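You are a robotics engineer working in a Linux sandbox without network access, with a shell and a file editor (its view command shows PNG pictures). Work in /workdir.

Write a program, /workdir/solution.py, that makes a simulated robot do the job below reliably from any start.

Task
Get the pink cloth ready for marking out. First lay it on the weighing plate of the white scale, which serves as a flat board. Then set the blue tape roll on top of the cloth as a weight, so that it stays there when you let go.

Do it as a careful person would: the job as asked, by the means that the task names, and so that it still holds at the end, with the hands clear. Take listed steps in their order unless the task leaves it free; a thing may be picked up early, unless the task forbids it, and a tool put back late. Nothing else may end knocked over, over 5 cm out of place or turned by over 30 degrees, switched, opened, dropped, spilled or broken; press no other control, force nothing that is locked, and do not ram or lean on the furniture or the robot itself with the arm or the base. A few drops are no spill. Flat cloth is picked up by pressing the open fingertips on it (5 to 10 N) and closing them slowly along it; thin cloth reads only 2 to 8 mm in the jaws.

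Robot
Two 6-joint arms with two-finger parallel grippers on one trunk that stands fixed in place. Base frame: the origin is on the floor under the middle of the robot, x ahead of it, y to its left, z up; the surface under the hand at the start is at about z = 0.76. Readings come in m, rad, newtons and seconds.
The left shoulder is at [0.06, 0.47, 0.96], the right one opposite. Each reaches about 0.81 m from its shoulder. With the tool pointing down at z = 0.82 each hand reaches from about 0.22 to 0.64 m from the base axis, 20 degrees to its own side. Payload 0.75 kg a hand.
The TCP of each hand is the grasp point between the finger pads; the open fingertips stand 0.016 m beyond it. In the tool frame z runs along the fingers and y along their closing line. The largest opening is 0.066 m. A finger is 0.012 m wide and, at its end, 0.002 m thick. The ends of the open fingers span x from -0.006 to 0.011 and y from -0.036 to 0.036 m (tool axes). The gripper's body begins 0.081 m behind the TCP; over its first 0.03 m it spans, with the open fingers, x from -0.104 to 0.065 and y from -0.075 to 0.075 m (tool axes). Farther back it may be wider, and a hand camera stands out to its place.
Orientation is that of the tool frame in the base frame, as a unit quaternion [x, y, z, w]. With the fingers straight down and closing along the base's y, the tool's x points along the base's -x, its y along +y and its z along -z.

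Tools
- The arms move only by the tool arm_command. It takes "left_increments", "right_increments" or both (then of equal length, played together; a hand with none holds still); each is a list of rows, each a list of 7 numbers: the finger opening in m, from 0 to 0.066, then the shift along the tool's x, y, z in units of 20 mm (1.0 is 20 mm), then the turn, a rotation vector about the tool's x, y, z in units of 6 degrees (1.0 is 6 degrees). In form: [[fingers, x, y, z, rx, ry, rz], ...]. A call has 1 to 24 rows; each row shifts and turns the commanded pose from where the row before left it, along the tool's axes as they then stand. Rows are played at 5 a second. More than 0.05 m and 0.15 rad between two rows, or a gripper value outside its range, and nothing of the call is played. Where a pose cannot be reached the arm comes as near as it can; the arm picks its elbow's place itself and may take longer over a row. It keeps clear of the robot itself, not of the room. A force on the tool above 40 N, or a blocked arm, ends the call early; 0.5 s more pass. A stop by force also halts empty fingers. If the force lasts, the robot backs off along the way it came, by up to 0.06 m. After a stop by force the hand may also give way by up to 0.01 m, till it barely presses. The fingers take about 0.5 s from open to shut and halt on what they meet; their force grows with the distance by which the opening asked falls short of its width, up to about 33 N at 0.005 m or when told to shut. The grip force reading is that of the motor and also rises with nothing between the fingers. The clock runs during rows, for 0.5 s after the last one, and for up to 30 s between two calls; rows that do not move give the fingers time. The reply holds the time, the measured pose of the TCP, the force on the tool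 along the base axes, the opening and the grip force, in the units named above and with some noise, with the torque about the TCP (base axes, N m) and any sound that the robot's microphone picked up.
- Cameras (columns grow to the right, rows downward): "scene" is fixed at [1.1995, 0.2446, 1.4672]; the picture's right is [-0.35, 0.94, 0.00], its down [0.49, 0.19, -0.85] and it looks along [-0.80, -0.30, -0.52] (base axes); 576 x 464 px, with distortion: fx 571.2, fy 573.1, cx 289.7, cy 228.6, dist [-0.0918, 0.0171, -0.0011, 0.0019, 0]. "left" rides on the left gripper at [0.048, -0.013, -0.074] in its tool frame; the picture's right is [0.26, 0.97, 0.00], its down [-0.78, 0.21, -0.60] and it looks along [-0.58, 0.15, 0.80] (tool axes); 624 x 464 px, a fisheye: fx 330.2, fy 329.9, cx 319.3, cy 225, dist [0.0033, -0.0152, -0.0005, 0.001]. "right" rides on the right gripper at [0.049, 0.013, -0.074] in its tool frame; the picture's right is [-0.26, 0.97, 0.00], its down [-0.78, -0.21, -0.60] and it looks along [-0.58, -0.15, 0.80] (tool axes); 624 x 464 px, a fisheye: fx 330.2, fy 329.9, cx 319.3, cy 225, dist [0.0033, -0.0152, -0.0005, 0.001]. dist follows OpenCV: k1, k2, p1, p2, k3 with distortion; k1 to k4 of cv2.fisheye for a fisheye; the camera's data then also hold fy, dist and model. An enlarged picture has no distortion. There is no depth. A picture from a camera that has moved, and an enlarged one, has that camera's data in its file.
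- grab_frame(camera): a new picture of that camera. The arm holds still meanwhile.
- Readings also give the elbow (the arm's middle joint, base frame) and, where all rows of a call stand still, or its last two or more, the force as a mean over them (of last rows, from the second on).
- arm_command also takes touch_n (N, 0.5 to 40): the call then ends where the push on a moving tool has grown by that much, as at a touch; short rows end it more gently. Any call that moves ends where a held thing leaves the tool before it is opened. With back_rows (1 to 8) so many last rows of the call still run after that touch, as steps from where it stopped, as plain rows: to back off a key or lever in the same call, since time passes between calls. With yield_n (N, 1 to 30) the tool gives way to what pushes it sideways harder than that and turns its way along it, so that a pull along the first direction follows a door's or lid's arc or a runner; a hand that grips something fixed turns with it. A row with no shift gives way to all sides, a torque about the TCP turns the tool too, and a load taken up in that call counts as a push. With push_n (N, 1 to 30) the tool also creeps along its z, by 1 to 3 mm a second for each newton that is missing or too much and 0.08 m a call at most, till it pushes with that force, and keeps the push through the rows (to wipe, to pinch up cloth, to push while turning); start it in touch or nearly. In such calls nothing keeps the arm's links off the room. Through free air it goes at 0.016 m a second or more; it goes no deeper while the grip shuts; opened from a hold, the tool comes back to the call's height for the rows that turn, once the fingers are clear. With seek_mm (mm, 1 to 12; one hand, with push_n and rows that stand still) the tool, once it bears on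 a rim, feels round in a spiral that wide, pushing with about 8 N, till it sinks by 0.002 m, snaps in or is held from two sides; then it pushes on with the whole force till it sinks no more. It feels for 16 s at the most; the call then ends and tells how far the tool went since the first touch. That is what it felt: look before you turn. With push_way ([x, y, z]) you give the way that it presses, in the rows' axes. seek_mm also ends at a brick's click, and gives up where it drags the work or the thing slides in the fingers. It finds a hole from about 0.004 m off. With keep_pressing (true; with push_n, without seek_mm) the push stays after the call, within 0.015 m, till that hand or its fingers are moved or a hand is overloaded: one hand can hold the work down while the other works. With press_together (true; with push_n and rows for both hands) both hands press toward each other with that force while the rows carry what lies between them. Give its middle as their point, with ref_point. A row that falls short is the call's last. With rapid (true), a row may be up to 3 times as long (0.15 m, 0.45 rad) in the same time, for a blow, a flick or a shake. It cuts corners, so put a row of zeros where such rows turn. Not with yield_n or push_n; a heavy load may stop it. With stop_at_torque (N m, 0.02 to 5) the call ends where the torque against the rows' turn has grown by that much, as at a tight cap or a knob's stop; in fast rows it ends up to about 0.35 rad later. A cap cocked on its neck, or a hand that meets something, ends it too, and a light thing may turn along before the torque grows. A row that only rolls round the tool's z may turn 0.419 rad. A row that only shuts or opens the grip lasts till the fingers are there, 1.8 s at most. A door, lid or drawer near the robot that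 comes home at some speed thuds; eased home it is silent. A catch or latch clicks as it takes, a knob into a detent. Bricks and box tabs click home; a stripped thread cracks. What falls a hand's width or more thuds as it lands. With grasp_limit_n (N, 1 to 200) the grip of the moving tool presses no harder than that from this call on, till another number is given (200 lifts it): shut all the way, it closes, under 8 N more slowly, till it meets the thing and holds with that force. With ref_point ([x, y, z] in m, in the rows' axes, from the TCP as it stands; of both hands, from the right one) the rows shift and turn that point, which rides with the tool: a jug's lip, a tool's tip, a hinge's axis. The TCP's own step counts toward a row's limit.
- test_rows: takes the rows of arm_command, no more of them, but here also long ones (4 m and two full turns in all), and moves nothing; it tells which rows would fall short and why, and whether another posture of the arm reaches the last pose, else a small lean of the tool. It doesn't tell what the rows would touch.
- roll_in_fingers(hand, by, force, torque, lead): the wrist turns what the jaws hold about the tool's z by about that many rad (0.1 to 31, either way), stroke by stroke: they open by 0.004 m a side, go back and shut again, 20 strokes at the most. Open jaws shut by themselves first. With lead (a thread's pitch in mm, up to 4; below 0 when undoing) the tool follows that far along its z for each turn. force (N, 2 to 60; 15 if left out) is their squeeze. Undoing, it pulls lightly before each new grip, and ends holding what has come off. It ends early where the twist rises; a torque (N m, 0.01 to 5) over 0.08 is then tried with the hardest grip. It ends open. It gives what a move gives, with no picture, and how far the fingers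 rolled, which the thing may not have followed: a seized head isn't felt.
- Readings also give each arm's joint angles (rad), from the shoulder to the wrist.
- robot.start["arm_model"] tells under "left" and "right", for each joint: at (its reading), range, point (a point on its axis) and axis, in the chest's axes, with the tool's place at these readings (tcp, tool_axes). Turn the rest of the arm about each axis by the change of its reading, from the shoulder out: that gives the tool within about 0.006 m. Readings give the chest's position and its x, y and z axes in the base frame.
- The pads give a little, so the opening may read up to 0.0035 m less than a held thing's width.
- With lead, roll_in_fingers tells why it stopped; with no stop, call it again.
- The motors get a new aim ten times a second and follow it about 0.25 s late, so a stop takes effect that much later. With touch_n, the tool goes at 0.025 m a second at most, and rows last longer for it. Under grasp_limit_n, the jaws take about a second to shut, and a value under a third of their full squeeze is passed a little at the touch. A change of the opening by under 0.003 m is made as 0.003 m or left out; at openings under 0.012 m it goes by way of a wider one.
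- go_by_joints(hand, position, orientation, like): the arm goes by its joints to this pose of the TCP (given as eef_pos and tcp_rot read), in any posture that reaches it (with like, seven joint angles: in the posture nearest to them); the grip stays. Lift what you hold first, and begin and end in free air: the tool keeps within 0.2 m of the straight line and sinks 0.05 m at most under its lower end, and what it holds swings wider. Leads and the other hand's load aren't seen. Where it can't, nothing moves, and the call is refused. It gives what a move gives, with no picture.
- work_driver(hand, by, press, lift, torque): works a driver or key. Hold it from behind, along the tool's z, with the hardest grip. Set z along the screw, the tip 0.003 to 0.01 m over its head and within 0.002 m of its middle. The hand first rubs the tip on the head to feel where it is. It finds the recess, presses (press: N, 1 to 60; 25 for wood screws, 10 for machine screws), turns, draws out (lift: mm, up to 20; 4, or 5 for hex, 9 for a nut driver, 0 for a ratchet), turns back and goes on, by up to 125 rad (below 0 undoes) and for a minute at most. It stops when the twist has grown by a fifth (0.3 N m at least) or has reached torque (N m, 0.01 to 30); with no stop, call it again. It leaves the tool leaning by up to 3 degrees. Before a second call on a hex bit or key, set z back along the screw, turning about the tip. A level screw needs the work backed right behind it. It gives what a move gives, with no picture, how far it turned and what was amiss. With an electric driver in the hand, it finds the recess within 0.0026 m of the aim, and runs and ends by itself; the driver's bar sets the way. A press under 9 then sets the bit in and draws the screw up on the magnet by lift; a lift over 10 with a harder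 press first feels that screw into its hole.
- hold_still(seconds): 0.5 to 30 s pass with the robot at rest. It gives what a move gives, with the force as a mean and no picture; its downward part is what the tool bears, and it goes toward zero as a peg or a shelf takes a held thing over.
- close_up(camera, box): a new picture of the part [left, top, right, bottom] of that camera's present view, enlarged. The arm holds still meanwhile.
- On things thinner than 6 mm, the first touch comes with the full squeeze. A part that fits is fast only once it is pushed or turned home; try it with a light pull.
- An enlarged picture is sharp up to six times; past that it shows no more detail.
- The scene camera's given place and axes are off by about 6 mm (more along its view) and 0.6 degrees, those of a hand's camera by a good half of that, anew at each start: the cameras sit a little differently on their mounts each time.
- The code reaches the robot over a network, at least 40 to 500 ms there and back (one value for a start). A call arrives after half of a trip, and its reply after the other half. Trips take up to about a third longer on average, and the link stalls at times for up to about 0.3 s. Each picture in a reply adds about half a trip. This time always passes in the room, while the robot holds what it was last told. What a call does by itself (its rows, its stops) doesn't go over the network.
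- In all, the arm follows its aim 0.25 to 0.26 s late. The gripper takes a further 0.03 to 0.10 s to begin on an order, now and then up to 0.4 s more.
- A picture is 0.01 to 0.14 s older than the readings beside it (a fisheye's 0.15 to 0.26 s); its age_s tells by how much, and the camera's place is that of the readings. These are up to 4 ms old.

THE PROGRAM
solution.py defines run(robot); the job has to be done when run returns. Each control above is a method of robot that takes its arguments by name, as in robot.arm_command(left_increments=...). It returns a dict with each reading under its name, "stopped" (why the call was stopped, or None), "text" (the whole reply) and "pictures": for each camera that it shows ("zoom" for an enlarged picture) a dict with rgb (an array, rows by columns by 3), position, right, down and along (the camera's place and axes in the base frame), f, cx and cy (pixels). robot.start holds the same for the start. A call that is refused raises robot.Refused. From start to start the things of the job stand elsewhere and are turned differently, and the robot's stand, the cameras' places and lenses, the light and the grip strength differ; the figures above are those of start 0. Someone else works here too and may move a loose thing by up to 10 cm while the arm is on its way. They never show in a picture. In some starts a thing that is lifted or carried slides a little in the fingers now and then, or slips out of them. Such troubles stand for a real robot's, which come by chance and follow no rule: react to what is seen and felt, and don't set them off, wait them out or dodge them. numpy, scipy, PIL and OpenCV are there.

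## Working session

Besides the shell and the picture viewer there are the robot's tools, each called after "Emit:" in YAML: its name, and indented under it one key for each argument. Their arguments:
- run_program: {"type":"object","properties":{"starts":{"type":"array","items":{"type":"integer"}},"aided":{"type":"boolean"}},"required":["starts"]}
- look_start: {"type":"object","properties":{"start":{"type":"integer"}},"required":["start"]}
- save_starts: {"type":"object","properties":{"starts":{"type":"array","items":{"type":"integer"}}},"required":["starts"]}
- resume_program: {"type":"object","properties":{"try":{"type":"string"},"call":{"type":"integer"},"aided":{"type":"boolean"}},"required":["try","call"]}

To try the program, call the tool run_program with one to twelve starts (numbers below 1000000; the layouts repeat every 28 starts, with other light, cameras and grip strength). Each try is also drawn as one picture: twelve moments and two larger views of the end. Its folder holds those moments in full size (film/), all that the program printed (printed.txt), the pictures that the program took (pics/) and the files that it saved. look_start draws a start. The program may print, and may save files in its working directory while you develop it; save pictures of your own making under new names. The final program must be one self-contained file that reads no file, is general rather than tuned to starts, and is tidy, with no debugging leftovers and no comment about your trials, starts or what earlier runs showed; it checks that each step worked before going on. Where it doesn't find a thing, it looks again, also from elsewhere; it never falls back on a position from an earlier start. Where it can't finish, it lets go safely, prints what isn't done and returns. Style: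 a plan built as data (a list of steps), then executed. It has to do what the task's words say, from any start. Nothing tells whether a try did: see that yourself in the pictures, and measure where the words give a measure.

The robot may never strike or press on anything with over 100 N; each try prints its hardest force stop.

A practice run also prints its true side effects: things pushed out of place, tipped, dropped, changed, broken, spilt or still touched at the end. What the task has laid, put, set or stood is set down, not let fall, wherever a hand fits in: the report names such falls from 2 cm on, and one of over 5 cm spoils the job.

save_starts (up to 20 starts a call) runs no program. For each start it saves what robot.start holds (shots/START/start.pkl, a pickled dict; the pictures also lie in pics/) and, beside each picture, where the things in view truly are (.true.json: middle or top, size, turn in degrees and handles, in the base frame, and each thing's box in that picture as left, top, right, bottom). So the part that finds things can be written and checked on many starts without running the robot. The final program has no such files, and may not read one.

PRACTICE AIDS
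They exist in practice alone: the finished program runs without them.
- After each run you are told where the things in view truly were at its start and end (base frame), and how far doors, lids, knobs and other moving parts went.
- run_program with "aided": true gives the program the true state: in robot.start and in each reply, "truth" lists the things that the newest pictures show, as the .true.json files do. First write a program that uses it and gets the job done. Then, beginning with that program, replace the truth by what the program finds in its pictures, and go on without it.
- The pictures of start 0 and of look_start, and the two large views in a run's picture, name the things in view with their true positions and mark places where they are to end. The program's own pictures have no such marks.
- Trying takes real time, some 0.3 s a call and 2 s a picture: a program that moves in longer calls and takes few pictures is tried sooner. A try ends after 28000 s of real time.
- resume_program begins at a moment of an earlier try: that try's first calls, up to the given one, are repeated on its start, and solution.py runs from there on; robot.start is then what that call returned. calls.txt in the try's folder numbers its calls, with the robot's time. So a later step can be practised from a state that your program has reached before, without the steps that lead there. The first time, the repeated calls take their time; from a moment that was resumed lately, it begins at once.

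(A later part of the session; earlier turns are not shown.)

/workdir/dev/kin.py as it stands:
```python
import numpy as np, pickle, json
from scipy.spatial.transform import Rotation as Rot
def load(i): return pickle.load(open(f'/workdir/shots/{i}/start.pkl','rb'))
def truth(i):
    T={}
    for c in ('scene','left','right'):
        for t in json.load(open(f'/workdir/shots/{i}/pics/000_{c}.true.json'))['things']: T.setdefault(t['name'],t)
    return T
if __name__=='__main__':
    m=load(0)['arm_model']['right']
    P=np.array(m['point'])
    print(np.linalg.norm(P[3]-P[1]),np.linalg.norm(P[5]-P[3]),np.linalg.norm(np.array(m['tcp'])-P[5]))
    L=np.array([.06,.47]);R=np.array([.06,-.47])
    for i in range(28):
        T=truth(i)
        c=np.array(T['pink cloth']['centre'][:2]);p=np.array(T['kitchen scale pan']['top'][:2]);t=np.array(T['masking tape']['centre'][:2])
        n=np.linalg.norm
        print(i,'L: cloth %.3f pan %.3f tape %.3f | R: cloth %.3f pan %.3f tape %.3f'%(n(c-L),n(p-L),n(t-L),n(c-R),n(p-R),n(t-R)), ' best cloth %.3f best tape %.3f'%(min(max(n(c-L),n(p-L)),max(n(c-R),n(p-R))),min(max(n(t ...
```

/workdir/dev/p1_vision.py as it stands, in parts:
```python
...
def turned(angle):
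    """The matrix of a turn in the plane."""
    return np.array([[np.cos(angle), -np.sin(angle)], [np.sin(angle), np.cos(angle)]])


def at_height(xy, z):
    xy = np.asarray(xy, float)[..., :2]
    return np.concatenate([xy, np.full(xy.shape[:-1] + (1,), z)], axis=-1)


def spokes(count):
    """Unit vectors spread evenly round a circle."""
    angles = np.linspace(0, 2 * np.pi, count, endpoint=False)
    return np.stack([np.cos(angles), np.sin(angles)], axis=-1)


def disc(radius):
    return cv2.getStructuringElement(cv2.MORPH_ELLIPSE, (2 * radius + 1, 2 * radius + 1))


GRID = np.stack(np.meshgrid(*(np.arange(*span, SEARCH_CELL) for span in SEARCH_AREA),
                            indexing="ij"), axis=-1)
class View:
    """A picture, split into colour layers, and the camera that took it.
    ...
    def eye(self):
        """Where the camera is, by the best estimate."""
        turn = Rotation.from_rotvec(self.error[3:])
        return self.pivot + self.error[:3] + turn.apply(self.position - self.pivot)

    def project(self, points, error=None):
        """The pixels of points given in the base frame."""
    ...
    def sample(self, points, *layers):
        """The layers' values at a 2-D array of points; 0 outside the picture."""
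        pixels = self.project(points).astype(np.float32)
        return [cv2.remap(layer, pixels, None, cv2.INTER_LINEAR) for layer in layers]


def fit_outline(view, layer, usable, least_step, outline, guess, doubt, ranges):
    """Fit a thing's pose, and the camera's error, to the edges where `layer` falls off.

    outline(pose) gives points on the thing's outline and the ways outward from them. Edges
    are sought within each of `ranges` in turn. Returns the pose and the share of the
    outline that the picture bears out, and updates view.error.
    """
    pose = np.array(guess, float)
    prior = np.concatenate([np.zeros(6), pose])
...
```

```bash
cd /workdir && python3 - <<'E'
import pickle,numpy as np,sys
sys.path.insert(0,'dev')
L=pickle.load(open('/workdir/runs/007_start12/log.pkl','rb'))
last=None
for tag,r in L:
    tr=r.get('truth')
    if 'right_eef_pos' in r: p=r['right_eef_pos']; c=r['clock']
    if tr:
        for t in (tr['things'] if isinstance(tr,dict) else tr):
            if t['name']=='masking tape' and (t['centre'],t['yaw'])!=last:
                last=(t['centre'],t['yaw']); print(tag,c,p,t)
from kin import truth
for i in range(28):
    T=truth(i); s=np.array(T['kitchen scale']['centre'][:2]); t=np.array(T['masking tape']['centre'][:2]); c=np.array(T['pink cloth']['centre'][:2])
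    gap=np.linalg.norm(np.maximum(abs(t-s)-[.11,.085],0))-.056
    print(i,'roll',t,'cloth',c,'scale',s,'gap to scale %.3f'%gap,'to tray %.3f'%(t[1]-.056-(c[1]-.19)), 'cloth-scale %.3f'%(np.linalg.norm(np.maximum(abs(c-s)-[.11,.085],0))))
E
```

```text
start 0.0 [0.3259, -0.263, 1.071] {'name': 'masking tape', 'centre': [0.316, -0.205, 0.772], 'size': [0.112, 0.112, 0.025], 'yaw': -86.0, 'tilt': 0, 'foot_top_z': [0.76, 0.785]}
pre 53.6 [0.3524, -0.2375, 0.8307] {'name': 'masking tape', 'centre': [0.312, -0.271, 0.772], 'size': [0.112, 0.112, 0.025], 'yaw': -90.0, 'tilt': 0, 'foot_top_z': [0.76, 0.785]}
down 56.4 [0.3593, -0.2289, 0.8023] {'name': 'masking tape', 'centre': [0.32, -0.262, 0.773], 'size': [0.112, 0.112, 0.025], 'yaw': -90.0, 'tilt': 0, 'foot_top_z': [0.76, 0.785]}
shut 58.0 [0.359, -0.2288, 0.8025] {'name': 'masking tape', 'centre': [0.324, -0.266, 0.772], 'size': [0.112, 0.112, 0.025], 'yaw': -92.0, 'tilt': 0, 'foot_top_z': [0.76, 0.785]}
shut 59.0 [0.3593, -0.2292, 0.8025] {'name': 'masking tape', 'centre': [0.326, -0.269, 0.772], 'size': [0.112, 0.112, 0.025], 'yaw': -95.0, 'tilt': 0, 'foot_top_z': [0.76, 0.785]}
shut 60.3 [0.3587, -0.2279, 0.8026] {'name': 'masking tape', 'centre': [0.328, -0.272, 0.772], 'size': [0.112, 0.112, 0.025], 'yaw': -97.0, 'tilt': 0, 'foot_top_z': [0.76, 0.785]}
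lift 62.8 [0.3456, -0.2404, 0.8535] {'name': 'masking tape', 'centre': [0.327, -0.273, 0.772], 'size': [0.112, 0.112, 0.025], 'yaw': -97.0, 'tilt': 0, 'foot_top_z': [0.76, 0.785]}
0 roll [ 0.329 -0.172] cloth [ 0.481 -0.101] scale [0.4   0.112] gap to scale 0.143 to tray 0.063 cloth-scale 0.128
1 roll [ 0.313 -0.181] cloth [ 0.481 -0.101] scale [0.36 0.09] gap to scale 0.130 to tray 0.054 cloth-scale 0.107
2 roll [ 0.319 -0.084] cloth [ 0.481 -0.051] scale [0.4   0.151] gap to scale 0.094 to tray 0.101 cloth-scale 0.117
3 roll [ 0.288 -0.056] cloth [ 0.431 -0.001] scale [0.313 0.19 ] gap to scale 0.105 to tray 0.079 cloth-scale 0.106
4 roll [ 0.395 -0.249] cloth [ 0.531 -0.201] scale [ 0.465 -0.01 ] gap to scale 0.098 to tray 0.086 cloth-scale 0.106
5 roll [ 0.257 -0.111] cloth [ 0.431 -0.001] scale [0.327 0.19 ] gap to scale 0.160 to tray 0.024 cloth-scale 0.106
6 roll [ 0.277 -0.095] cloth [ 0.431 -0.051] scale [0.324 0.14 ] gap to scale 0.094 to tray 0.090 cloth-scale 0.106
7 roll [ 0.285 -0.044] cloth [ 0.431 -0.001] scale [0.324 0.19 ] gap to scale 0.093 to tray 0.091 cloth-scale 0.106
8 roll [ 0.282 -0.232] cloth [ 0.431 -0.151] scale [0.35  0.054] gap to scale 0.145 to tray 0.053 cloth-scale 0.120
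9 roll [ 0.309 -0.162] cloth [ 0.431 -0.051] scale [0.312 0.14 ] gap to scale 0.161 to tray 0.023 cloth-scale 0.106
10 roll [ 0.286 -0.103] cloth [ 0.431 -0.051] scale [0.311 0.14 ] gap to scale 0.102 to tray 0.082 cloth-scale 0.106
11 roll [ 0.289 -0.17 ] cloth [ 0.431 -0.201] scale [0.35  0.019] gap to scale 0.048 to tray 0.165 cloth-scale 0.135
12 roll [ 0.316 -0.205] cloth [ 0.481 -0.201] scale [ 0.374 -0.01 ] gap to scale 0.054 to tray 0.130 cloth-scale 0.106
13 roll [ 0.32  -0.054] cloth [ 0.481 -0.101] scale [0.4   0.118] gap to scale 0.031 to tray 0.181 cloth-scale 0.134
14 roll [ 0.269 -0.098] cloth [ 0.431 -0.101] scale [0.313 0.09 ] gap to scale 0.047 to tray 0.137 cloth-scale 0.106
15 roll [0.311 0.01 ] cloth [ 0.481 -0.001] scale [0.372 0.19 ] gap to scale 0.039 to tray 0.145 cloth-scale 0.106
16 roll [ 0.251 -0.184] cloth [ 0.431 -0.101] scale [0.317 0.09 ] gap to scale 0.133 to tray 0.051 cloth-scale 0.106
17 roll [ 0.293 -0.131] cloth [ 0.431 -0.101] scale [0.35  0.113] gap to scale 0.103 to tray 0.104 cloth-scale 0.129
18 roll [ 0.316 -0.112] cloth [ 0.481 -0.101] scale [0.363 0.09 ] gap to scale 0.061 to tray 0.123 cloth-scale 0.106
19 roll [ 0.259 -0.114] cloth [ 0.431 -0.051] scale [0.326 0.14 ] gap to scale 0.113 to tray 0.071 cloth-scale 0.106
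20 roll [ 0.256 -0.125] cloth [ 0.431 -0.051] scale [0.326 0.14 ] gap to scale 0.124 to tray 0.060 cloth-scale 0.106
21 roll [ 0.338 -0.046] cloth [ 0.481 -0.001] scale [0.4   0.206] gap to scale 0.111 to tray 0.089 cloth-scale 0.122
22 roll [ 0.262 -0.051] cloth [ 0.431 -0.051] scale [0.314 0.14 ] gap to scale 0.050 to tray 0.134 cloth-scale 0.106
23 roll [ 0.285 -0.055] cloth [ 0.431 -0.101] scale [0.35  0.105] gap to scale 0.019 to tray 0.180 cloth-scale 0.121
24 roll [ 0.296 -0.213] cloth [ 0.431 -0.151] scale [0.329 0.04 ] gap to scale 0.112 to tray 0.072 cloth-scale 0.106
25 roll [ 0.326 -0.153] cloth [ 0.481 -0.151] scale [0.4   0.024] gap to scale 0.036 to tray 0.132 cloth-scale 0.090
26 roll [ 0.323 -0.009] cloth [ 0.481 -0.001] scale [0.367 0.19 ] gap to scale 0.058 to tray 0.126 cloth-scale 0.106
27 roll [ 0.318 -0.18 ] cloth [ 0.481 -0.101] scale [0.377 0.09 ] gap to scale 0.129 to tray 0.055 cloth-scale 0.106
```

```bash
cd /workdir && cp dev/p1_vision.py dev/p1_vision_old.py && cat > dev/p0_head.py <<'E'
"""Lay the pink cloth on the scale's weighing plate, then weigh it down with the tape roll.

The job is the list PLAN at the end of this file. After every piece of work the robot looks at
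the bench again and takes up the first step of the plan whose aim does not hold.
"""
from collections import Counter
from dataclasses import dataclass, replace
from typing import Callable

import cv2
import numpy as np
from numpy.linalg import norm
from scipy.optimize import least_squares
from scipy.spatial.transform import Rotation

UP = np.array([0.0, 0.0, 1.0])

# The things of the job (m). The scale's own x runs from its display to its far end.
BENCH_Z = 0.76
PLATE_Z = BENCH_Z + 0.018
CLOTH_Z = BENCH_Z + 0.025
SCALE_HALF = np.array([0.110, 0.085])
SCALE_CORNER, SCALE_LIP = 0.018, 0.005
PLATE_MIDDLE = np.array([0.018, 0.0])
BUTTON_MIDDLE = np.array([-0.086, -0.055])
ROLL_RADIUS, ROLL_CORE, ROLL_HOLE, ROLL_HEIGHT = 0.056, 0.0415, 0.038, 0.025
ROLL_WALL = (ROLL_RADIUS + ROLL_HOLE) / 2
ROLL_GRIP_DEPTH = 0.019

# Where things are sought, and the places a hand looks at if the scene camera misses one.
SEARCH_AREA = ((0.12, 0.72), (-0.60, 0.60))
SEARCH_CELL = 0.003
LOOKOUTS = [(0.40, 0.12), (0.38, -0.12), (0.30, -0.30), (0.38, 0.30), (0.28, 0.0)]

# The robot (m): the gripper's outline in the tool's axes, and the front top edge of the deck.
OPEN = 0.066
WRIST_BACK = 0.20
TIP_EDGE = np.array([0.011, 0.0, 0.016])
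GRIPPER_HULL = np.array([[x, y * sign, z] for xs, y, z in (((-0.006, 0.011), 0.036, 0.016),
                                                           ((-0.015, 0.020), 0.050, -0.020),
                                                           ((-0.025, 0.030), 0.063, -0.050),
                                                           ((-0.104, 0.065), 0.075, -0.081),
                                                           ((-0.104, 0.065), 0.075, -0.111))
                         for x in xs for sign in (-1, 0, 1)])
DECK_X, DECK_Z = 0.19, 0.84
TRAVEL_Z = 0.92


class Setback(Exception):
    """Something went otherwise than it should; the text says what."""


E
python3 - <<'E'
src=open('/workdir/dev/p1_vision_old.py').read()
a=src.index('def fit_outline')
head=src[:a].replace('np.linalg.norm','norm')
rest='''def fit_outline(view, layer, usable, least_step, outline, guess, expected, doubt, ranges):
    """Fit a thing's pose, and the camera's error, to the edges where `layer` falls off.

    outline(pose) gives points on the thing's outline and the ways outward from them. Edges
    are sought within each of `ranges` in turn, beginning at `guess`; the pose is held to
    `expected` within about `doubt`. Returns the pose and updates view.error.
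    """
    pose = np.array(guess, float)
    prior = np.concatenate([np.zeros(6), expected])
    spread = np.concatenate([view.doubt, doubt])
    for reach in ranges:
        points, outward = outline(pose)
        offsets = np.linspace(-1.3 * reach, 1.3 * reach, 53)
        lines = points[:, None] + offsets[:, None] * outward[:, None]
        values, valid = view.sample(lines, layer, usable)
        gap = max(1, round(0.0015 / (offsets[1] - offsets[0])))
        steps = np.zeros_like(values)
        steps[:, gap:-gap] = values[:, :-2 * gap] - values[:, 2 * gap:]
        steps[cv2.erode(valid, np.ones((1, 2 * gap + 1))) < 0.9] = 0
        best = np.argmax(steps * (1 - (offsets / offsets[-1]) ** 2 / 2), axis=1)
        found = np.flatnonzero(steps[np.arange(len(best)), best] > least_step)
        if len(found) < 12:
            break
        edges = view.project(lines[found, best[found]])
        tangent = np.cross(outward[found], UP) * 0.001
        along = view.project(points[found] + tangent) - view.project(points[found] - tangent)
        normals = along[:, ::-1] * [1, -1] / (norm(along, axis=1)[:, None] + 1e-9)
        slack = max(1.0, reach / 5 * view.lens["f"] / norm(points.mean(axis=0) - view.position))

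        def residuals(state):
            pixels = view.project(outline(state[6:])[0][found], state[:6])
            miss = np.sum((pixels - edges) * normals, axis=1) / slack
            return np.concatenate([np.sign(miss) * np.sqrt(np.log1p(miss ** 2)) * 0.7,
                                   (state - prior) / spread])

        state = least_squares(residuals, np.concatenate([view.error, pose]), x_scale=spread,
                              max_nfev=25).x
        view.error, pose = state[:6], state[6:]
    return pose


# ---------------------------------------------------------------- the scale

@dataclass
class Scale:
    middle: np.ndarray
    yaw: float
    score: float

    def place(self, local):
        return self.middle + local @ turned(self.yaw).T

    def local(self, points):
        return (points[..., :2] - self.middle) @ turned(self.yaw)

    def plate(self):
        return self.place(PLATE_MIDDLE)

    def beyond(self, points):
        """How far points lie outside the scale's top; below 0 inside."""
        over = abs(self.local(points)) - SCALE_HALF
        return norm(np.maximum(over, 0), axis=-1) + np.minimum(over.max(axis=-1), 0)

    def bears(self, spot):
        """Whether a thing with its middle at this spot rests on the scale."""
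        return self.beyond(spot) < 0.035

    def beside(self, spot, gap, along=PLATE_MIDDLE[0]):
        """The place `gap` off that long side of the scale on which the spot lies."""
        return self.place(np.array([along, np.copysign(SCALE_HALF[1] + gap, self.local(spot)[1])]))


def scale_rim():
    """Points on the rim of the scale's top and their outward normals, in its own frame."""
    straight = SCALE_HALF - SCALE_CORNER
    points, normals = [], []
    for normal in spokes(4).round():
        along = normal[::-1] * straight
        count = round(abs(along).sum() / 0.004)
        points += [normal * SCALE_HALF + part * along for part in np.linspace(-1, 1, count)]
        normals += [normal] * count
    return np.array(points), np.array(normals)


RIM_POINTS, RIM_NORMALS = scale_rim()


def search_scale(view, near=None):
    """The likeliest place of a bright rectangle of the scale's size with its dark button."""
    light, seen, pink, blue = view.sample(at_height(GRID, PLATE_Z),
                                          view.light, view.seen, view.pink, view.blue)
    free = cv2.erode(((seen > 0.9) & (pink + blue < 0.1)).astype(np.float32), disc(1))
    slope = np.stack(np.gradient(cv2.GaussianBlur(light, (0, 0), 0.7)), axis=-1)
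    slope *= (free / np.sqrt(np.sum(slope ** 2, axis=-1) + 0.03 ** 2))[..., None]
    hollow = cv2.morphologyEx(cv2.GaussianBlur(light, (0, 0), 1.5), cv2.MORPH_BLACKHAT, disc(5))
    hollow = np.clip(hollow / 0.6, 0, 1) * cv2.erode(free, disc(3))
    pad = 50
    button = np.pad(cv2.dilate(hollow, disc(2)), pad)

    def shifted(layer, offset):
        i, j = np.round(offset / SEARCH_CELL).astype(int) + pad
        return layer[i:i + GRID.shape[0], j:j + GRID.shape[1]]

    yaws = near.yaw + np.radians(np.arange(-24, 25, 3)) if near else np.radians(range(-180, 180, 4))
    allowed = norm(GRID - near.middle, axis=-1) < 0.14 if near else 1
    finds = []
    for yaw in yaws:
        turn = turned(yaw)
        score = 0.3 * shifted(button, turn @ BUTTON_MIDDLE)
        for normal in spokes(4).round():
            falling = np.clip(-slope @ (turn @ normal).astype(np.float32), 0, 1) ** 2
            falling = np.pad(cv2.GaussianBlur(cv2.dilate(falling, disc(1)), (0, 0), 1.0), pad)
            side = RIM_POINTS[RIM_NORMALS @ normal > 0.5][::2]
            score += sum(shifted(falling, turn @ point) for point in side) / (4 * len(side))
        cell = np.unravel_index((score * allowed).argmax(), score.shape)
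        finds.append(Scale(GRID[cell], yaw, score[cell]))
    return max(finds, key=lambda scale: scale.score)


def fit_scale(view, guess, expected, doubt, ranges):
    """Fit the scale's rim from a guess."""
    facing = np.sum((guess.local(view.eye()) - RIM_POINTS) * RIM_NORMALS, axis=1) > 0
    lip = facing[:, None] * SCALE_LIP * UP

    def outline(pose):
        turn = turned(pose[2]).T
        return (at_height(pose[:2] + RIM_POINTS @ turn, PLATE_Z) - lip,
                at_height(RIM_NORMALS @ turn, 0))

    usable = view.seen * (cv2.dilate(view.pink + view.blue, disc(3)) < 0.1)
    pose = fit_outline(view, view.light, usable, 0.035, outline, [*guess.middle, guess.yaw],
                       [*expected.middle, expected.yaw], doubt, ranges)
    return Scale(pose[:2], pose[2], guess.score)


def find_scale(view, known):
    """The scale, sought round its last place if it has one; None if it is not in view."""
    guess = search_scale(view, known.get("scale"))
    if guess.score < (0.5 if "scale" in known else 0.7):
        return None
    return fit_scale(view, guess, guess, (0.05, 0.05, 0.3), (0.012, 0.008, 0.005, 0.004))


# ---------------------------------------------------------------- the tape roll

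@dataclass
class Roll:
    middle: np.ndarray
    top_z: float
    slope: np.ndarray
    score: float


def search_roll(view, top_z):
    """The likeliest place of a blue ring of the roll's size, and its score."""
    blue, seen = view.sample(at_height(GRID, top_z), view.blue, view.seen)
    steps = np.arange(-20, 21) * SEARCH_CELL
    radius = np.hypot(*np.meshgrid(steps, steps))
    band = ((radius > ROLL_CORE) & (radius < ROLL_RADIUS)).astype(np.float32)
    hole = (radius < ROLL_HOLE).astype(np.float32)
    score = (cv2.filter2D(blue - 0.5 * seen * (1 - blue), -1, band / band.sum())
             - cv2.filter2D(blue, -1, hole / hole.sum()))
    cell = np.unravel_index(score.argmax(), score.shape)
    return GRID[cell], score[cell]


def find_roll(view, known):
    """The roll, fitted to the outline of its blue tape; None if it is not in view."""
    top_z, doubt = BENCH_Z + ROLL_HEIGHT, (0.05, 0.05, 0.001, 0.005, 0.005)
    middle, score = search_roll(view, top_z)
    raised_z = PLATE_Z + 0.005 + ROLL_HEIGHT
    raised, raised_score = search_roll(view, raised_z)
    between = (middle + raised) / 2
    if ("scale" in known and known["scale"].bears(between)
            or "cloth" in known and norm(known["cloth"].middle - between) < 0.075):
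        top_z, doubt = raised_z, (0.05, 0.05, 0.008, 0.12, 0.12)
        middle, score = raised, raised_score
    if score < 0.3:
        return None

    ways = at_height(spokes(72), 0)
    facing = ways[:, :2] @ (view.eye()[:2] - middle) > ROLL_RADIUS
    rim = ways * ROLL_RADIUS - facing[:, None] * ROLL_HEIGHT * UP
    shape, outward = np.vstack([rim, ways * ROLL_CORE]), np.vstack([ways, -ways])

    def outline(pose):
        turn = Rotation.from_rotvec([pose[4], -pose[3], 0]).as_matrix().T
        return pose[:3] + shape @ turn, outward @ turn

    guess = [*middle, top_z, 0, 0]
    pose = fit_outline(view, view.blue, view.seen, 0.25, outline, guess, guess, doubt,
                       (0.012, 0.008, 0.005, 0.004))
    return Roll(pose[:2], pose[2], pose[3:], score)


# ---------------------------------------------------------------- the cloth

@dataclass
class Cloth:
    middle: np.ndarray
    score: float


def find_cloth(view, known):
    """The cloth: the hull of the largest pink patch and of those close to it, which the roll
    may part from it. The score is the share of its border that is in plain view."""
    pink, seen = view.sample(at_height(GRID, CLOTH_Z), view.pink, view.seen)
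    _, labels, stats, middles = cv2.connectedComponentsWithStats((pink > 0.5).astype(np.uint8))
    areas = stats[1:, cv2.CC_STAT_AREA] * SEARCH_CELL ** 2
    if areas.max(initial=0) < 0.0008:
        return None
    close = norm(middles[1:] - middles[1 + areas.argmax()], axis=1) * SEARCH_CELL < 0.11
    pieces = np.isin(labels, 1 + np.flatnonzero(close & (areas > 0.0001))).astype(np.uint8)
    patch = cv2.fillConvexPoly(pieces.copy(), cv2.convexHull(cv2.findNonZero(pieces)), 1)
    if patch.sum() * SEARCH_CELL ** 2 < 0.003:
        return None
    border = cv2.dilate(patch, disc(2)) > patch
    return Cloth(GRID[patch > 0].mean(axis=0), seen[border].mean())


# For each thing: how it is found, and the score from which no second look is needed.
FINDERS = {"scale": (find_scale, 0.83), "cloth": (find_cloth, 0.8), "roll": (find_roll, 0.45)}


'''
open('/workdir/dev/p1_vision.py','w').write(head+rest)
E
cat > dev/ev1.py <<'E'
import sys,time,pickle; sys.path.insert(0,'/workdir/dev')
exec(open('/workdir/dev/p0_head.py').read()+open('/workdir/dev/p1_vision.py').read())
from kin import truth,load
np.set_printoptions(precision=1,suppress=True,linewidth=200,floatmode='fixed',sign='+')
E=[]
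for i in range(28):
    s=load(i); T=truth(i); t0=time.time(); c='scene'
    v=View(s['pictures'][c]); k={}
    for n,(f,sure) in FINDERS.items():
        r=f(v,k)
        if r: k[n]=r
    t1=time.time()
    out=f"{i:2d} "
    way=v.position[:2]-T['kitchen scale']['centre'][:2]; way/=norm(way)
    row=[]
    for n,tn in (('scale','kitchen scale'),('cloth','pink cloth'),('roll','masking tape')):
        if n in k:
            e=(k[n].middle-T[tn]['centre'][:2])*1000; out+=f"| {n} {e} {k[n].score:.2f} "; row.append(e@way)
    out+=f"yaw {np.degrees(k['scale'].yaw):.1f}"
    if len(row)==3: E.append(row)
    print(out)
print(t1-t0,np.mean(E,0),np.std(E,0),np.std(np.array(E)-np.array(E)[:,:1],0))
E
python3 dev/ev1.py
```

```text
 0 | scale [-8.7 -2.1] 1.09 | cloth [-8.3 +2.6] 1.00 | roll [-6.0 -4.2] 0.70 yaw 0.0
 1 | scale [+8.1 -0.7] 1.04 | cloth [+6.5 +2.7] 1.00 | roll [+11.7  -2.5] 0.77 yaw 0.1
 2 | scale [+8.8 -3.3] 0.96 | cloth [+8.1 +1.3] 1.00 | roll [+9.2 -4.3] 0.69 yaw -0.0
 3 | scale [-11.6  -9.0] 1.05 | cloth [-10.8  -8.6] 1.00 | roll [ -8.0 -12.1] 0.83 yaw 0.7
 4 | scale [-9.4 +6.4] 1.09 | cloth [-7.0 -1.0] 1.00 | roll [+0.5 +2.2] 0.80 yaw 0.3
 5 | scale [+4.4 -1.9] 0.79 | cloth [+2.0 +1.4] 0.95 | roll [+6.8 -0.4] 0.59 yaw -180.0
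 6 | scale [-7.6 +1.1] 1.26 | cloth [-9.2 +0.6] 1.00 | roll [-6.3 -0.3] 0.84 yaw -0.1
 7 | scale [-2.9 -4.1] 1.22 | cloth [-4.5 -1.4] 1.00 | roll [+2.2 -5.2] 0.81 yaw 0.0
 8 | scale [+0.3 +7.2] 1.20 | cloth [ -0.8 +11.2] 1.00 | roll [-0.1 +7.2] 0.79 yaw -0.4
 9 | scale [+2.2 -6.0] 1.00 | cloth [ +0.6 -13.5] 1.00 | roll [ +0.5 -10.6] 0.83 yaw -0.1
10 | scale [-1.1 +3.6] 1.16 | cloth [-2.6 +7.0] 1.00 | roll [+1.4 +3.4] 0.83 yaw -0.2
11 | scale [-1.5 +7.8] 1.19 | cloth [-5.2 +5.0] 1.00 | roll [+0.3 +4.3] 0.80 yaw -0.3
12 | scale [+6.0 +6.2] 0.96 | cloth [+4.8 +6.1] 1.00 | roll [+1.9 +6.5] 0.76 yaw -0.5
13 | scale [+6.4 -4.5] 1.18 | cloth [+4.9 -2.6] 1.00 | roll [+11.3  -5.1] 0.81 yaw 0.5
14 | scale [-8.2 +5.0] 1.01 | cloth [-10.7  +2.2] 1.00 | roll [+1.0 +1.4] 0.79 yaw 0.2
15 | scale [-14.2  +7.1] 1.20 | cloth [-17.7  +8.8] 1.00 | roll [-11.3  +6.7] 0.82 yaw -0.2
16 | scale [-3.7 +3.3] 0.92 | cloth [-6.5 -0.7] 1.00 | roll [-6.8 +0.7] 0.68 yaw -0.3
17 | scale [-6.5 -3.6] 1.18 | cloth [-7.2 +1.2] 1.00 | roll [-8.8 -5.1] 0.71 yaw -0.0
18 | scale [+10.4  +4.7] 1.06 | cloth [+9.6 +8.2] 1.00 | roll [+12.9  +4.1] 0.83 yaw 0.6
19 | scale [+2.2 +1.1] 0.87 | cloth [-0.3 -3.3] 1.00 | roll [+2.7 -4.8] 0.79 yaw 0.0
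20 | scale [+14.6  -0.2] 1.02 | cloth [+13.9  -3.8] 1.00 | roll [+7.5 -6.5] 0.78 yaw 0.2
21 | scale [-0.2 +0.6] 1.03 | cloth [-2.5 -2.8] 1.00 | roll [+1.6 -4.3] 0.80 yaw -0.4
22 | scale [+15.8  +5.3] 1.16 | cloth [+12.9  +5.6] 1.00 | roll [+16.9  +6.8] 0.85 yaw -0.5
23 | scale [-0.9 +1.0] 1.16 | cloth [-3.0 -4.0] 1.00 | roll [+1.1 -1.3] 0.80 yaw -0.2
24 | scale [+1.4 +1.7] 1.09 | cloth [-1.6 +4.1] 1.00 | roll [+4.9 +2.3] 0.79 yaw -0.1
25 | scale [-1.6 -1.5] 1.20 | cloth [-2.2 -7.1] 1.00 | roll [-0.2 -4.3] 0.81 yaw 0.2
26 | scale [-13.9  +0.2] 1.21 | cloth [-13.1  +3.6] 1.00 | roll [-8.0 +0.2] 0.80 yaw 0.2
27 | scale [-0.7 +3.8] 1.10 | cloth [-0.0 +6.9] 1.00 | roll [-1.9 +1.6] 0.79 yaw 0.2
0.8631281852722168 [-1.4 -0.8 +1.8] [+7.3 +7.5 +6.7] [+0.0 +2.7 +3.1]
```

```bash
cd /workdir && cat > dev/ev2.py <<'E'
import sys,time,pickle; sys.path.insert(0,'/workdir/dev')
exec(open('/workdir/dev/p0_head.py').read()+open('/workdir/dev/p1_vision.py').read())
np.set_printoptions(precision=1,suppress=True,linewidth=200,floatmode='fixed',sign='+')
N={'scale':'kitchen scale','cloth':'pink cloth','roll':'masking tape'}
for d in sys.argv[1:]:
    T={}; last=None; prev=''
    for tag,r in pickle.load(open(d+'/log.pkl','rb')):
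        if 'left_eef_pos' in r: last=r
        tr=r.get('truth')
        if tr:
            for t in (tr['things'] if isinstance(tr,dict) else tr): T[t['name']]=t
        if not tag.startswith('look'): prev=tag; continue
        for c,p in r['pictures'].items():
            if prev not in (('above','pre','up') if c!='scene' else ('over','up','park')): continue
            v=View(p,None if c=='scene' else last[c+'_eef_pos'])
            k={'scale':Scale(np.array(T['kitchen scale']['centre'][:2])+.01,0,1)}
            out=f'{d[-7:]} {prev:6s}{c:6s}'
            for n,(f,sure) in FINDERS.items():
                if n=='scale' and c!='scene': continue
                x=f(v,k)
                if x: 
                    out+=f"| {n} {(x.middle-T[N[n]]['centre'][:2])*1000} {x.score:.2f} "
                    if n=='roll': out+=f"z {1000*(x.top_z-T[N[n]]['centre'][2]-.0125):+.0f} slope {np.degrees(x.slope)}"
                    if n=='scale': k[n]=x
                else: out+=f'| {n} - '
            print(out)
E
python3 dev/ev2.py runs/007_start0 runs/007_start2 runs/007_start12
```

```text
_start0 park  scene | scale [-9.5 -2.6] 1.11 | cloth [-8.9 +1.9] 1.00 | roll [-6.0 -4.4] 0.71 z +0 slope [-0.0 -0.0]
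_start0 above right | cloth [+15.4  +1.4] 0.72 | roll - 
_start0 over  scene | scale [-6.8 -2.2] 0.70 | cloth [-51.9 -15.0] 0.88 | roll [-5.3 -3.9] 0.72 z +0 slope [-0.0 -0.0]
_start0 up    right | cloth [+18.4 +10.4] 0.72 | roll - 
_start0 up    scene | scale [-8.5 -2.3] 1.06 | cloth [-10.2  -7.3] 1.00 | roll [-6.1 -4.1] 0.70 z +0 slope [-0.0 -0.0]
_start0 above right | cloth - | roll [-1.1 -3.2] 0.37 z +0 slope [-0.0 -0.0]
_start0 pre   right | cloth - | roll [+6.5 +9.8] 0.32 z +1 slope [-0.0 +0.0]
_start0 over  scene | scale [-9.4 -2.0] 0.67 | cloth [+0.3 -5.0] 1.00 | roll [-48.7  -8.6] 0.61 z -50 slope [+0.6 +4.1]
_start0 up    right | cloth [+34.1  +6.0] 0.66 | roll [+4.8 -8.3] 0.51 z +1 slope [-4.2 +0.6]
_start0 up    scene | scale [-8.3 -2.3] 0.95 | cloth [+6.0 -7.1] 1.00 | roll [-11.4  -3.9] 0.71 z -3 slope [-3.7 +1.5]
_start0 park  scene | scale [-8.6 -2.4] 1.06 | cloth [+6.1 -6.8] 1.00 | roll [-10.6  -3.8] 0.71 z -3 slope [-3.7 +1.7]
_start2 park  scene | scale [+9.0 -3.3] 0.97 | cloth [+7.9 +1.2] 1.00 | roll [+9.1 -4.4] 0.73 z +0 slope [-0.0 -0.1]
_start2 above left  | cloth [+17.9  -7.9] 0.75 | roll - 
_start2 over  scene | scale - | cloth [ +6.7 -29.2] 0.82 | roll [+10.3  -3.4] 0.73 z +0 slope [-0.1 -0.1]
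_start2 up    left  | cloth [+31.7 -12.0] 0.75 | roll [-10.1  +4.4] 0.53 z +0 slope [-0.0 -0.0]
_start2 up    scene | scale [+8.9 -3.6] 0.53 | cloth [+15.1  -9.6] 0.95 | roll [+10.0  -3.6] 0.71 z +0 slope [-0.0 -0.1]
_start2 above left  | cloth [+37.5 -26.2] 0.72 | roll [+1.6 -1.9] 0.50 z +0 slope [-0.0 +0.0]
_start2 pre   left  | cloth [+64.1 -52.5] 0.57 | roll [+2.7 +2.9] 0.45 z +0 slope [-0.0 +0.0]
_start2 over  scene | scale [+50.0  -3.8] 0.55 | cloth [+18.7 -10.6] 0.82 | roll [ -8.1 -20.5] 0.41 z -38 slope [-3.3 -3.8]
_start2 up    left  | cloth [+24.4 -12.4] 0.69 | roll [+1.9 +2.2] 0.61 z -1 slope [-1.0 +1.3]
_start2 up    scene | scale [+8.8 -2.6] 0.54 | cloth [+30.5  -1.0] 0.79 | roll [+9.6 -2.6] 0.69 z -1 slope [-2.7 -0.1]
_start2 park  scene | scale [+9.0 -3.1] 0.85 | cloth [+18.4  -4.1] 0.97 | roll [+10.6  -1.4] 0.81 z -0 slope [-2.7 +0.4]
start12 park  scene | scale [+6.2 +6.1] 0.97 | cloth [+5.0 +5.9] 1.00 | roll [+1.3 +6.1] 0.76 z +1 slope [-0.1 +0.0]
start12 above right | cloth [+0.8 +7.8] 0.85 | roll - 
start12 over  scene | scale [+6.0 +6.3] 0.71 | cloth [-61.4 +11.2] 0.73 | roll [+1.8 +6.4] 0.76 z +1 slope [-0.1 +0.0]
start12 up    right | cloth [ +0.1 +12.5] 0.78 | roll - 
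start12 up    scene | scale [+7.0 +6.0] 0.92 | cloth [+1.6 +7.2] 1.00 | roll [+1.6 +6.7] 0.76 z +1 slope [-0.1 +0.0]
start12 above right | cloth [+35.2 +20.7] 0.58 | roll [-4.2 +1.9] 0.78 z +1 slope [+0.0 +0.0]
start12 pre   right | cloth [+18.1 +36.9] 0.62 | roll [-4.7 +4.3] 0.46 z +0 slope [-0.0 +0.0]
start12 over  scene | scale [+8.4 +5.9] 0.75 | cloth [+4.4 +7.6] 0.95 | roll [+0.8 +6.4] 0.77 z +1 slope [-0.1 +0.0]
start12 up    right | cloth [ -1.6 +16.7] 0.63 | roll - 
start12 up    scene | scale [+6.0 +6.4] 0.89 | cloth [+0.8 +7.5] 1.00 | roll [+0.8 +6.1] 0.76 z +1 slope [-0.1 +0.0]
start12 park  scene | scale [+6.0 +6.4] 0.93 | cloth [+0.5 +7.4] 1.00 | roll [+0.9 +6.5] 0.76 z +1 slope [-0.1 +0.0]
```

```bash
cd /workdir && python3 - <<'E'
p='/workdir/dev/p1_vision.py'
s=open(p).read()
s=s.replace('''    yaws = near.yaw + np.radians(np.arange(-24, 25, 3)) if near else np.radians(range(-180, 180, 4))
    allowed = norm(GRID - near.middle, axis=-1) < 0.14 if near else 1
''','''    yaws, favour = np.radians(range(-180, 180, 4)), 0
    if near:
        yaws = near.yaw + np.radians(range(-24, 25, 3))
        favour = np.interp(norm(GRID - near.middle, axis=-1), (0.015, 0.03, 0.13, 0.15),
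                           (0, -0.15, -0.15, -1))
''')
s=s.replace('''        cell = np.unravel_index((score * allowed).argmax(), score.shape)
        finds.append(Scale(GRID[cell], yaw, score[cell]))
    return max(finds, key=lambda scale: scale.score)
''','''        merit = score + favour
        cell = np.unravel_index(merit.argmax(), merit.shape)
        finds.append((merit[cell], Scale(GRID[cell], yaw, score[cell])))
    return max(finds, key=lambda find: find[0])[1]
''')
s=s.replace('''    """The likeliest place of a bright rectangle of the scale's size with its dark button."""''','''    """The likeliest place of a bright rectangle of the scale's size with its dark button.

    With `near`, the scale as last seen, it takes clear signs to believe that it has moved.
    """''')
open(p,'w').write(s)
E
cat > dev/p2_hands.py <<'E'
# ---------------------------------------------------------------- the hands

def tool_axes(yaw, lean):
    """The tool's axes when it points down, leaning by `lean` toward the heading `yaw`."""
    angles = np.stack(np.broadcast_arrays(yaw, -lean), axis=-1)
    return Rotation.from_euler("ZY", angles).as_matrix() * [-1, 1, -1]


class Hand:
    """One arm. The soft joints leave `position` some way off `aim`, the commanded place."""

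    def __init__(self, robot, side):
        self.robot, self.side = robot, side
        self.outward = 1 if side == "left" else -1
        self.shoulder = np.array([0.06, 0.47 * self.outward, 0.96])
        self.read(robot.start)
        self.aim, self.aim_axes = self.position, self.axes
        self.opening = OPEN
        self.parked = False

    def read(self, reply):
        self.position = np.array(reply[f"{self.side}_eef_pos"])
        self.axes = Rotation.from_quat(reply[f"{self.side}_tcp_rot"]).as_matrix()
        self.width = reply[f"{self.side}_grip_width"]

    def heading(self, spot):
        x, y = spot - self.shoulder[:2]
        return np.arctan2(y, x)

    def sag(self):
        """How far the tool is below its aim."""
        return self.aim[2] - self.position[2]

    def holds_something(self):
        return self.opening == 0 and self.width > 0.0012

    def move(self, aim, axes=None, stride=0.03, least_rows=1):
        """Move the aim along a straight line, `stride` a row."""
        axes = self.aim_axes if axes is None else axes
        turn = Rotation.from_matrix(self.aim_axes.T @ axes).as_rotvec()
        count = int(np.ceil(max(least_rows, norm(aim - self.aim) / stride, norm(turn) / 0.12)))
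        rows = []
        for index in range(count):
            frame = self.aim_axes @ Rotation.from_rotvec(turn * index / count).as_matrix()
            shift = (aim - self.aim) @ frame / count
            rows.append(np.hstack([self.opening, shift / 0.02, np.degrees(turn) / 6 / count]).tolist())
        self.parked = False
        for first in range(0, count, 24):
            reply = self.robot.arm_command(**{f"{self.side}_increments": rows[first:first + 24]})
            self.read(reply)
            if reply["stopped"]:
                self.aim, self.aim_axes = self.position, self.axes
                raise Setback(reply["stopped"])
        self.aim, self.aim_axes = aim, axes

    def set_fingers(self, *openings):
        """Go through these openings one by one, which makes the fingers slow."""
        for self.opening in openings:
            self.move(self.aim, least_rows=2 if self.opening == 0 else 1)

    def rise_to(self, z, stride=0.01):
        """Go straight up till the readings show the TCP at this height."""
        for _ in range(4):
            if self.position[2] < z - 0.004:
                self.move(self.aim + (z - self.position[2]) * UP, stride=stride)

    def lower_to(self, position, axes):
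        """Come down on a place; the last stretch makes up for the lag read just above it."""
        self.move(position + 0.015 * UP, axes, stride=0.01)
        self.move(self.aim + position - self.position, stride=0.005)

    def touch_down(self, lowest_z, give=0.0055):
        """Sink in short steps till the tool falls behind its aim by `give` more than it does
        in free air. Tells whether it met something before the TCP came to lowest_z."""
        limit = max(-self.sag(), 0.002) + give
        while self.position[2] > lowest_z + 0.0015:
            self.move(self.aim - min(0.004, self.position[2] - lowest_z) * UP)
            if -self.sag() > limit:
                return True
        return False

    def travel(self, position, axes):
        """Go to a pose by way of the free air above the bench."""
        if self.position[2] < TRAVEL_Z - 0.02:
            self.move(at_height(self.aim, TRAVEL_Z), stride=0.015)
        if position[2] < TRAVEL_Z:
            self.move(at_height(position, TRAVEL_Z), axes)
            self.move(position, stride=0.012)
        else:
            self.move(position, axes)

    def park(self):
        if not self.parked:
            self.travel(np.array([0.30, 0.36 * self.outward, 1.0]), tool_axes(-0.4 * self.outward, 0))
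            self.parked = True

    def view(self):
        self.read(self.robot.hold_still(seconds=0.5))
        return View(self.robot.grab_frame(camera=self.side)["pictures"][self.side], self.position)

    def view_from_above(self, spot):
        way = spot - self.shoulder[:2]
        station = self.shoulder[:2] + way / norm(way) * min(norm(way) - 0.06, 0.48)
        self.travel(at_height(station, 1.0), tool_axes(self.heading(spot), 0))
        return self.view()

    def let_go(self):
        """Set down whatever the fingers hold where they are, open them and go up."""
        if self.holds_something():
            self.move(self.aim - self.sag() * UP, stride=0.005)
            self.touch_down(BENCH_Z + 0.02, give=0.011)
        if self.opening == 0:
            self.set_fingers(0.025, 0.04)
        self.rise_to(TRAVEL_Z)


# ---------------------------------------------------------------- choosing a grip

@dataclass
class Grip:
    """How a hand holds a thing: the tool's lean, where along the closing line the thing's
    middle lies, and the tool's heading at the start and at the end of the move."""
    hand: Hand
    lean: float
    side: float
    start_yaw: float = 0.0
    end_yaw: float = 0.0
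    cost: float = 0.0

    def pose(self, spot, tip_z, yaw):
        """The TCP and tool axes for the thing's middle at spot and the fingertips at tip_z."""
        axes = tool_axes(yaw, self.lean)
        return at_height(spot - (axes @ [0, self.side, 0.008])[..., :2], self.tcp_z(tip_z)), axes

    def tcp_z(self, tip_z):
        return tip_z + TIP_EDGE @ [np.sin(self.lean), 0, np.cos(self.lean)]

    def spot(self):
        """Where the held thing's middle is by the readings."""
        return (self.hand.position + self.hand.axes @ [0, self.side, 0.008])[:2]

    def best_yaw(self, spot, scale):
        """The heading that least stretches the arm and best keeps it off things, and its cost."""
        swings = np.radians(range(-100, 101, 4))
        yaws = self.hand.heading(spot) + swings
        position, axes = self.pose(spot, BENCH_Z, yaws)
        stretch = norm(position - WRIST_BACK * axes[..., 2] - self.hand.shoulder, axis=1)
        hull = position[:, None] + GRIPPER_HULL @ axes.transpose(0, 2, 1)
        off_deck = np.maximum(hull[..., 0] - DECK_X, hull[..., 2] - DECK_Z).min(axis=1)
        tips = position[:, None] + np.linspace(-0.036, 0.036, 5)[:, None] * axes[:, None, :, 1]
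        off_button = norm(scale.local(tips) - BUTTON_MIDDLE, axis=-1).min(axis=1)
        cost = (0.3 * swings ** 2 + 1000 * np.maximum(stretch - 0.52, 0) ** 2
                + 1000 * np.maximum(stretch - 0.57, 0) + 150 * np.maximum(0.03 - off_deck, 0)
                + 400 * np.maximum(0.03 - off_button, 0))
        if self.side and not scale.bears(spot):
            # The outer finger needs bare bench: off the scale, yet not toward unknown things.
            outer = -np.sign(self.side) * axes[:, :2, 1]
            away = (spot - scale.middle) / norm(spot - scale.middle)
            cost += 200 * np.maximum(0.012 - scale.beyond(spot + 0.085 * outer), 0)
            cost += 4 * np.maximum(outer @ away - 0.5, 0)
        return yaws[cost.argmin()], cost.min()


def choose_grip(hands, sides, start, end, scale):
    """The easiest grip for taking a thing from start to end."""
    options = []
    for hand, lean, side in product(hands, np.radians(range(0, 39, 2)), sides):
        grip = Grip(hand, lean, side)
        grip.start_yaw, start_cost = grip.best_yaw(start, scale)
        grip.end_yaw, end_cost = grip.best_yaw(end, scale)
        grip.cost = start_cost + end_cost + 8 * lean ** 2 + 0.3 * (grip.end_yaw - grip.start_yaw) ** 2
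        options.append(grip)
    return min(options, key=lambda option: option.cost)


E
sed -i 's/^from dataclasses import dataclass, replace/from dataclasses import dataclass, replace\nfrom itertools import product/' dev/p0_head.py
cat > dev/ev3.py <<'E'
import sys,time,pickle,types; sys.path.insert(0,'/workdir/dev')
exec(''.join(open(f'/workdir/dev/{n}.py').read() for n in ('p0_head','p1_vision','p2_hands')))
from kin import truth,load
np.set_printoptions(precision=3,suppress=True,linewidth=200)
for i in range(28):
    s=load(i); T=truth(i); r=types.SimpleNamespace(start=s); H=[Hand(r,'left'),Hand(r,'right')]
    sc=Scale(np.array(T['kitchen scale']['centre'][:2]),0,1); out=f'{i:2d}'
    for n,sides in (('pink cloth',(0,)),('masking tape',(-.047,.047))):
        t0=time.time(); a=np.array(T[n]['centre'][:2]); g=choose_grip(H,sides,a,sc.plate(),sc)
        st=[]
        for sp,y in ((a,g.start_yaw),(sc.plate(),g.end_yaw)):
            p,A=g.pose(sp,BENCH_Z,y); hull=p+GRIPPER_HULL@A.T
            st+=[norm(p-.2*A[:,2]-g.hand.shoulder),np.maximum(hull[:,0]-DECK_X,hull[:,2]-DECK_Z).min()]
        out+=f' | {g.hand.side:5s} lean {np.degrees(g.lean):2.0f} side {g.side:+.2f} yaw {np.degrees(g.start_yaw):+4.0f} {np.degrees(g.end_yaw):+4.0f} cost {g.cost:4.1f} {np.array(st)}'
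    print(out)
print(time.time()-t0)
E
python3 dev/ev3.py
```

```text
 0 | right lean 38 side +0.00 yaw  +41  +58 cost  4.8 [0.432 0.148 0.556 0.099] | right lean 36 side +0.05 yaw  +48  +38 cost  4.3 [0.284 0.036 0.553 0.115]
 1 | right lean 30 side +0.00 yaw  +41  +60 cost  2.6 [0.456 0.154 0.54  0.066] | right lean 26 side +0.05 yaw  +53  +36 cost  2.2 [0.301 0.034 0.542 0.082]
 2 | left  lean 36 side +0.00 yaw  -51  -42 cost  3.9 [0.548 0.156 0.358 0.087] | left  lean 18 side -0.05 yaw  -37  -42 cost  1.0 [0.533 0.033 0.418 0.136]
 3 | left  lean 18 side +0.00 yaw  -52  -66 cost  1.1 [0.535 0.121 0.33  0.032] | left  lean 12 side -0.05 yaw  -59  -46 cost  0.4 [0.526 0.031 0.35  0.059]
 4 | right lean 24 side +0.00 yaw  +30  +47 cost  1.8 [0.458 0.21  0.54  0.165] | right lean 22 side +0.05 yaw  +45  +19 cost  1.5 [0.341 0.111 0.534 0.185]
 5 | left  lean 18 side +0.00 yaw  -52  -44 cost  1.0 [0.535 0.121 0.335 0.032] | left  lean 26 side -0.05 yaw  -87  -44 cost  2.4 [0.543 0.034 0.312 0.056]
 6 | left  lean 28 side +0.00 yaw  -55  -61 cost  2.4 [0.542 0.114 0.339 0.032] | left  lean 20 side -0.05 yaw  -73  -49 cost  1.4 [0.54  0.03  0.366 0.065]
 7 | left  lean 18 side +0.00 yaw  -52  -49 cost  1.0 [0.535 0.121 0.333 0.031] | left  lean  8 side -0.05 yaw  -58  -45 cost  0.2 [0.528 0.031 0.372 0.075]
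 8 | right lean 20 side +0.00 yaw  +41  +60 cost  1.3 [0.418 0.115 0.537 0.062] | right lean 18 side +0.05 yaw  +71  +32 cost  1.1 [0.294 0.033 0.529 0.079]
 9 | left  lean 28 side +0.00 yaw  -55  -71 cost  2.5 [0.542 0.114 0.336 0.032] | right lean 32 side +0.05 yaw  +63  +46 cost  3.3 [0.306 0.04  0.548 0.038]
10 | left  lean 28 side +0.00 yaw  -55  -71 cost  2.5 [0.542 0.114 0.336 0.031] | left  lean 22 side -0.05 yaw  -68  -51 cost  1.6 [0.54  0.031 0.351 0.051]
11 | right lean 14 side +0.00 yaw  +36  +58 cost  0.6 [0.408 0.123 0.528 0.066] | right lean 10 side +0.05 yaw  +57  +30 cost  0.4 [0.348 0.032 0.525 0.091]
12 | right lean 12 side +0.00 yaw  +33  +54 cost  0.4 [0.457 0.176 0.524 0.089] | right lean  8 side +0.05 yaw  +46  +30 cost  0.2 [0.343 0.05  0.523 0.118]
13 | right lean 38 side +0.00 yaw  +41  +59 cost  5.2 [0.432 0.148 0.561 0.099] | left  lean 10 side -0.05 yaw  -32  -45 cost  0.5 [0.53  0.043 0.469 0.148]
14 | right lean 24 side +0.00 yaw  +45  +68 cost  1.8 [0.439 0.112 0.538 0.031] | right lean 22 side +0.05 yaw  +81  +40 cost  1.6 [0.376 0.034 0.532 0.043]
15 | left  lean 26 side +0.00 yaw  -48  -40 cost  2.1 [0.541 0.161 0.342 0.067] | left  lean  0 side -0.05 yaw  -53  -40 cost  0.0 [0.52  0.06  0.436 0.132]
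16 | right lean 24 side +0.00 yaw  +45  +64 cost  1.8 [0.439 0.112 0.539 0.03 ] | right lean 22 side +0.05 yaw  +88  +40 cost  1.8 [0.313 0.03  0.534 0.047]
17 | right lean 32 side +0.00 yaw  +45  +62 cost  3.4 [0.413 0.104 0.549 0.056] | left  lean 28 side -0.05 yaw  -65  -49 cost  2.7 [0.545 0.029 0.377 0.083]
18 | right lean 30 side +0.00 yaw  +41  +60 cost  2.7 [0.456 0.154 0.542 0.068] | left  lean 24 side -0.05 yaw  -46  -50 cost  1.9 [0.54  0.031 0.416 0.1  ]
19 | left  lean 28 side +0.00 yaw  -55  -61 cost  2.4 [0.542 0.114 0.34  0.034] | left  lean 28 side -0.05 yaw  -87  -49 cost  2.5 [0.541 0.035 0.341 0.059]
20 | left  lean 28 side +0.00 yaw  -55  -61 cost  2.4 [0.542 0.114 0.34  0.034] | left  lean 30 side -0.05 yaw  -88  -49 cost  3.0 [0.545 0.034 0.335 0.057]
21 | left  lean 26 side +0.00 yaw  -48  -36 cost  2.1 [0.541 0.161 0.354 0.094] | left  lean 12 side -0.05 yaw  -34  -36 cost  0.5 [0.526 0.059 0.405 0.14 ]
22 | left  lean 28 side +0.00 yaw  -55  -71 cost  2.5 [0.542 0.114 0.338 0.033] | left  lean 12 side -0.05 yaw  -81  -51 cost  0.5 [0.529 0.031 0.388 0.064]
23 | right lean 32 side +0.00 yaw  +45  +62 cost  3.0 [0.413 0.104 0.542 0.056] | left  lean 10 side -0.05 yaw  -59  -50 cost  0.4 [0.531 0.03  0.444 0.102]
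24 | right lean 16 side +0.00 yaw  +41  +61 cost  0.7 [0.432 0.12  0.528 0.045] | right lean 12 side +0.05 yaw  +55  +33 cost  0.5 [0.317 0.033 0.526 0.068]
25 | right lean 22 side +0.00 yaw  +37  +54 cost  1.4 [0.45  0.162 0.532 0.106] | right lean 18 side +0.05 yaw  +50  +26 cost  1.0 [0.353 0.051 0.531 0.127]
26 | left  lean 26 side +0.00 yaw  -48  -41 cost  2.1 [0.541 0.161 0.338 0.062] | left  lean  4 side -0.05 yaw  -45  -41 cost  0.1 [0.521 0.062 0.417 0.121]
27 | right lean 32 side +0.00 yaw  +41  +59 cost  3.0 [0.45  0.153 0.542 0.08 ] | right lean 28 side +0.05 yaw  +48  +35 cost  2.6 [0.294 0.032 0.544 0.096]
0.17299771308898926
```

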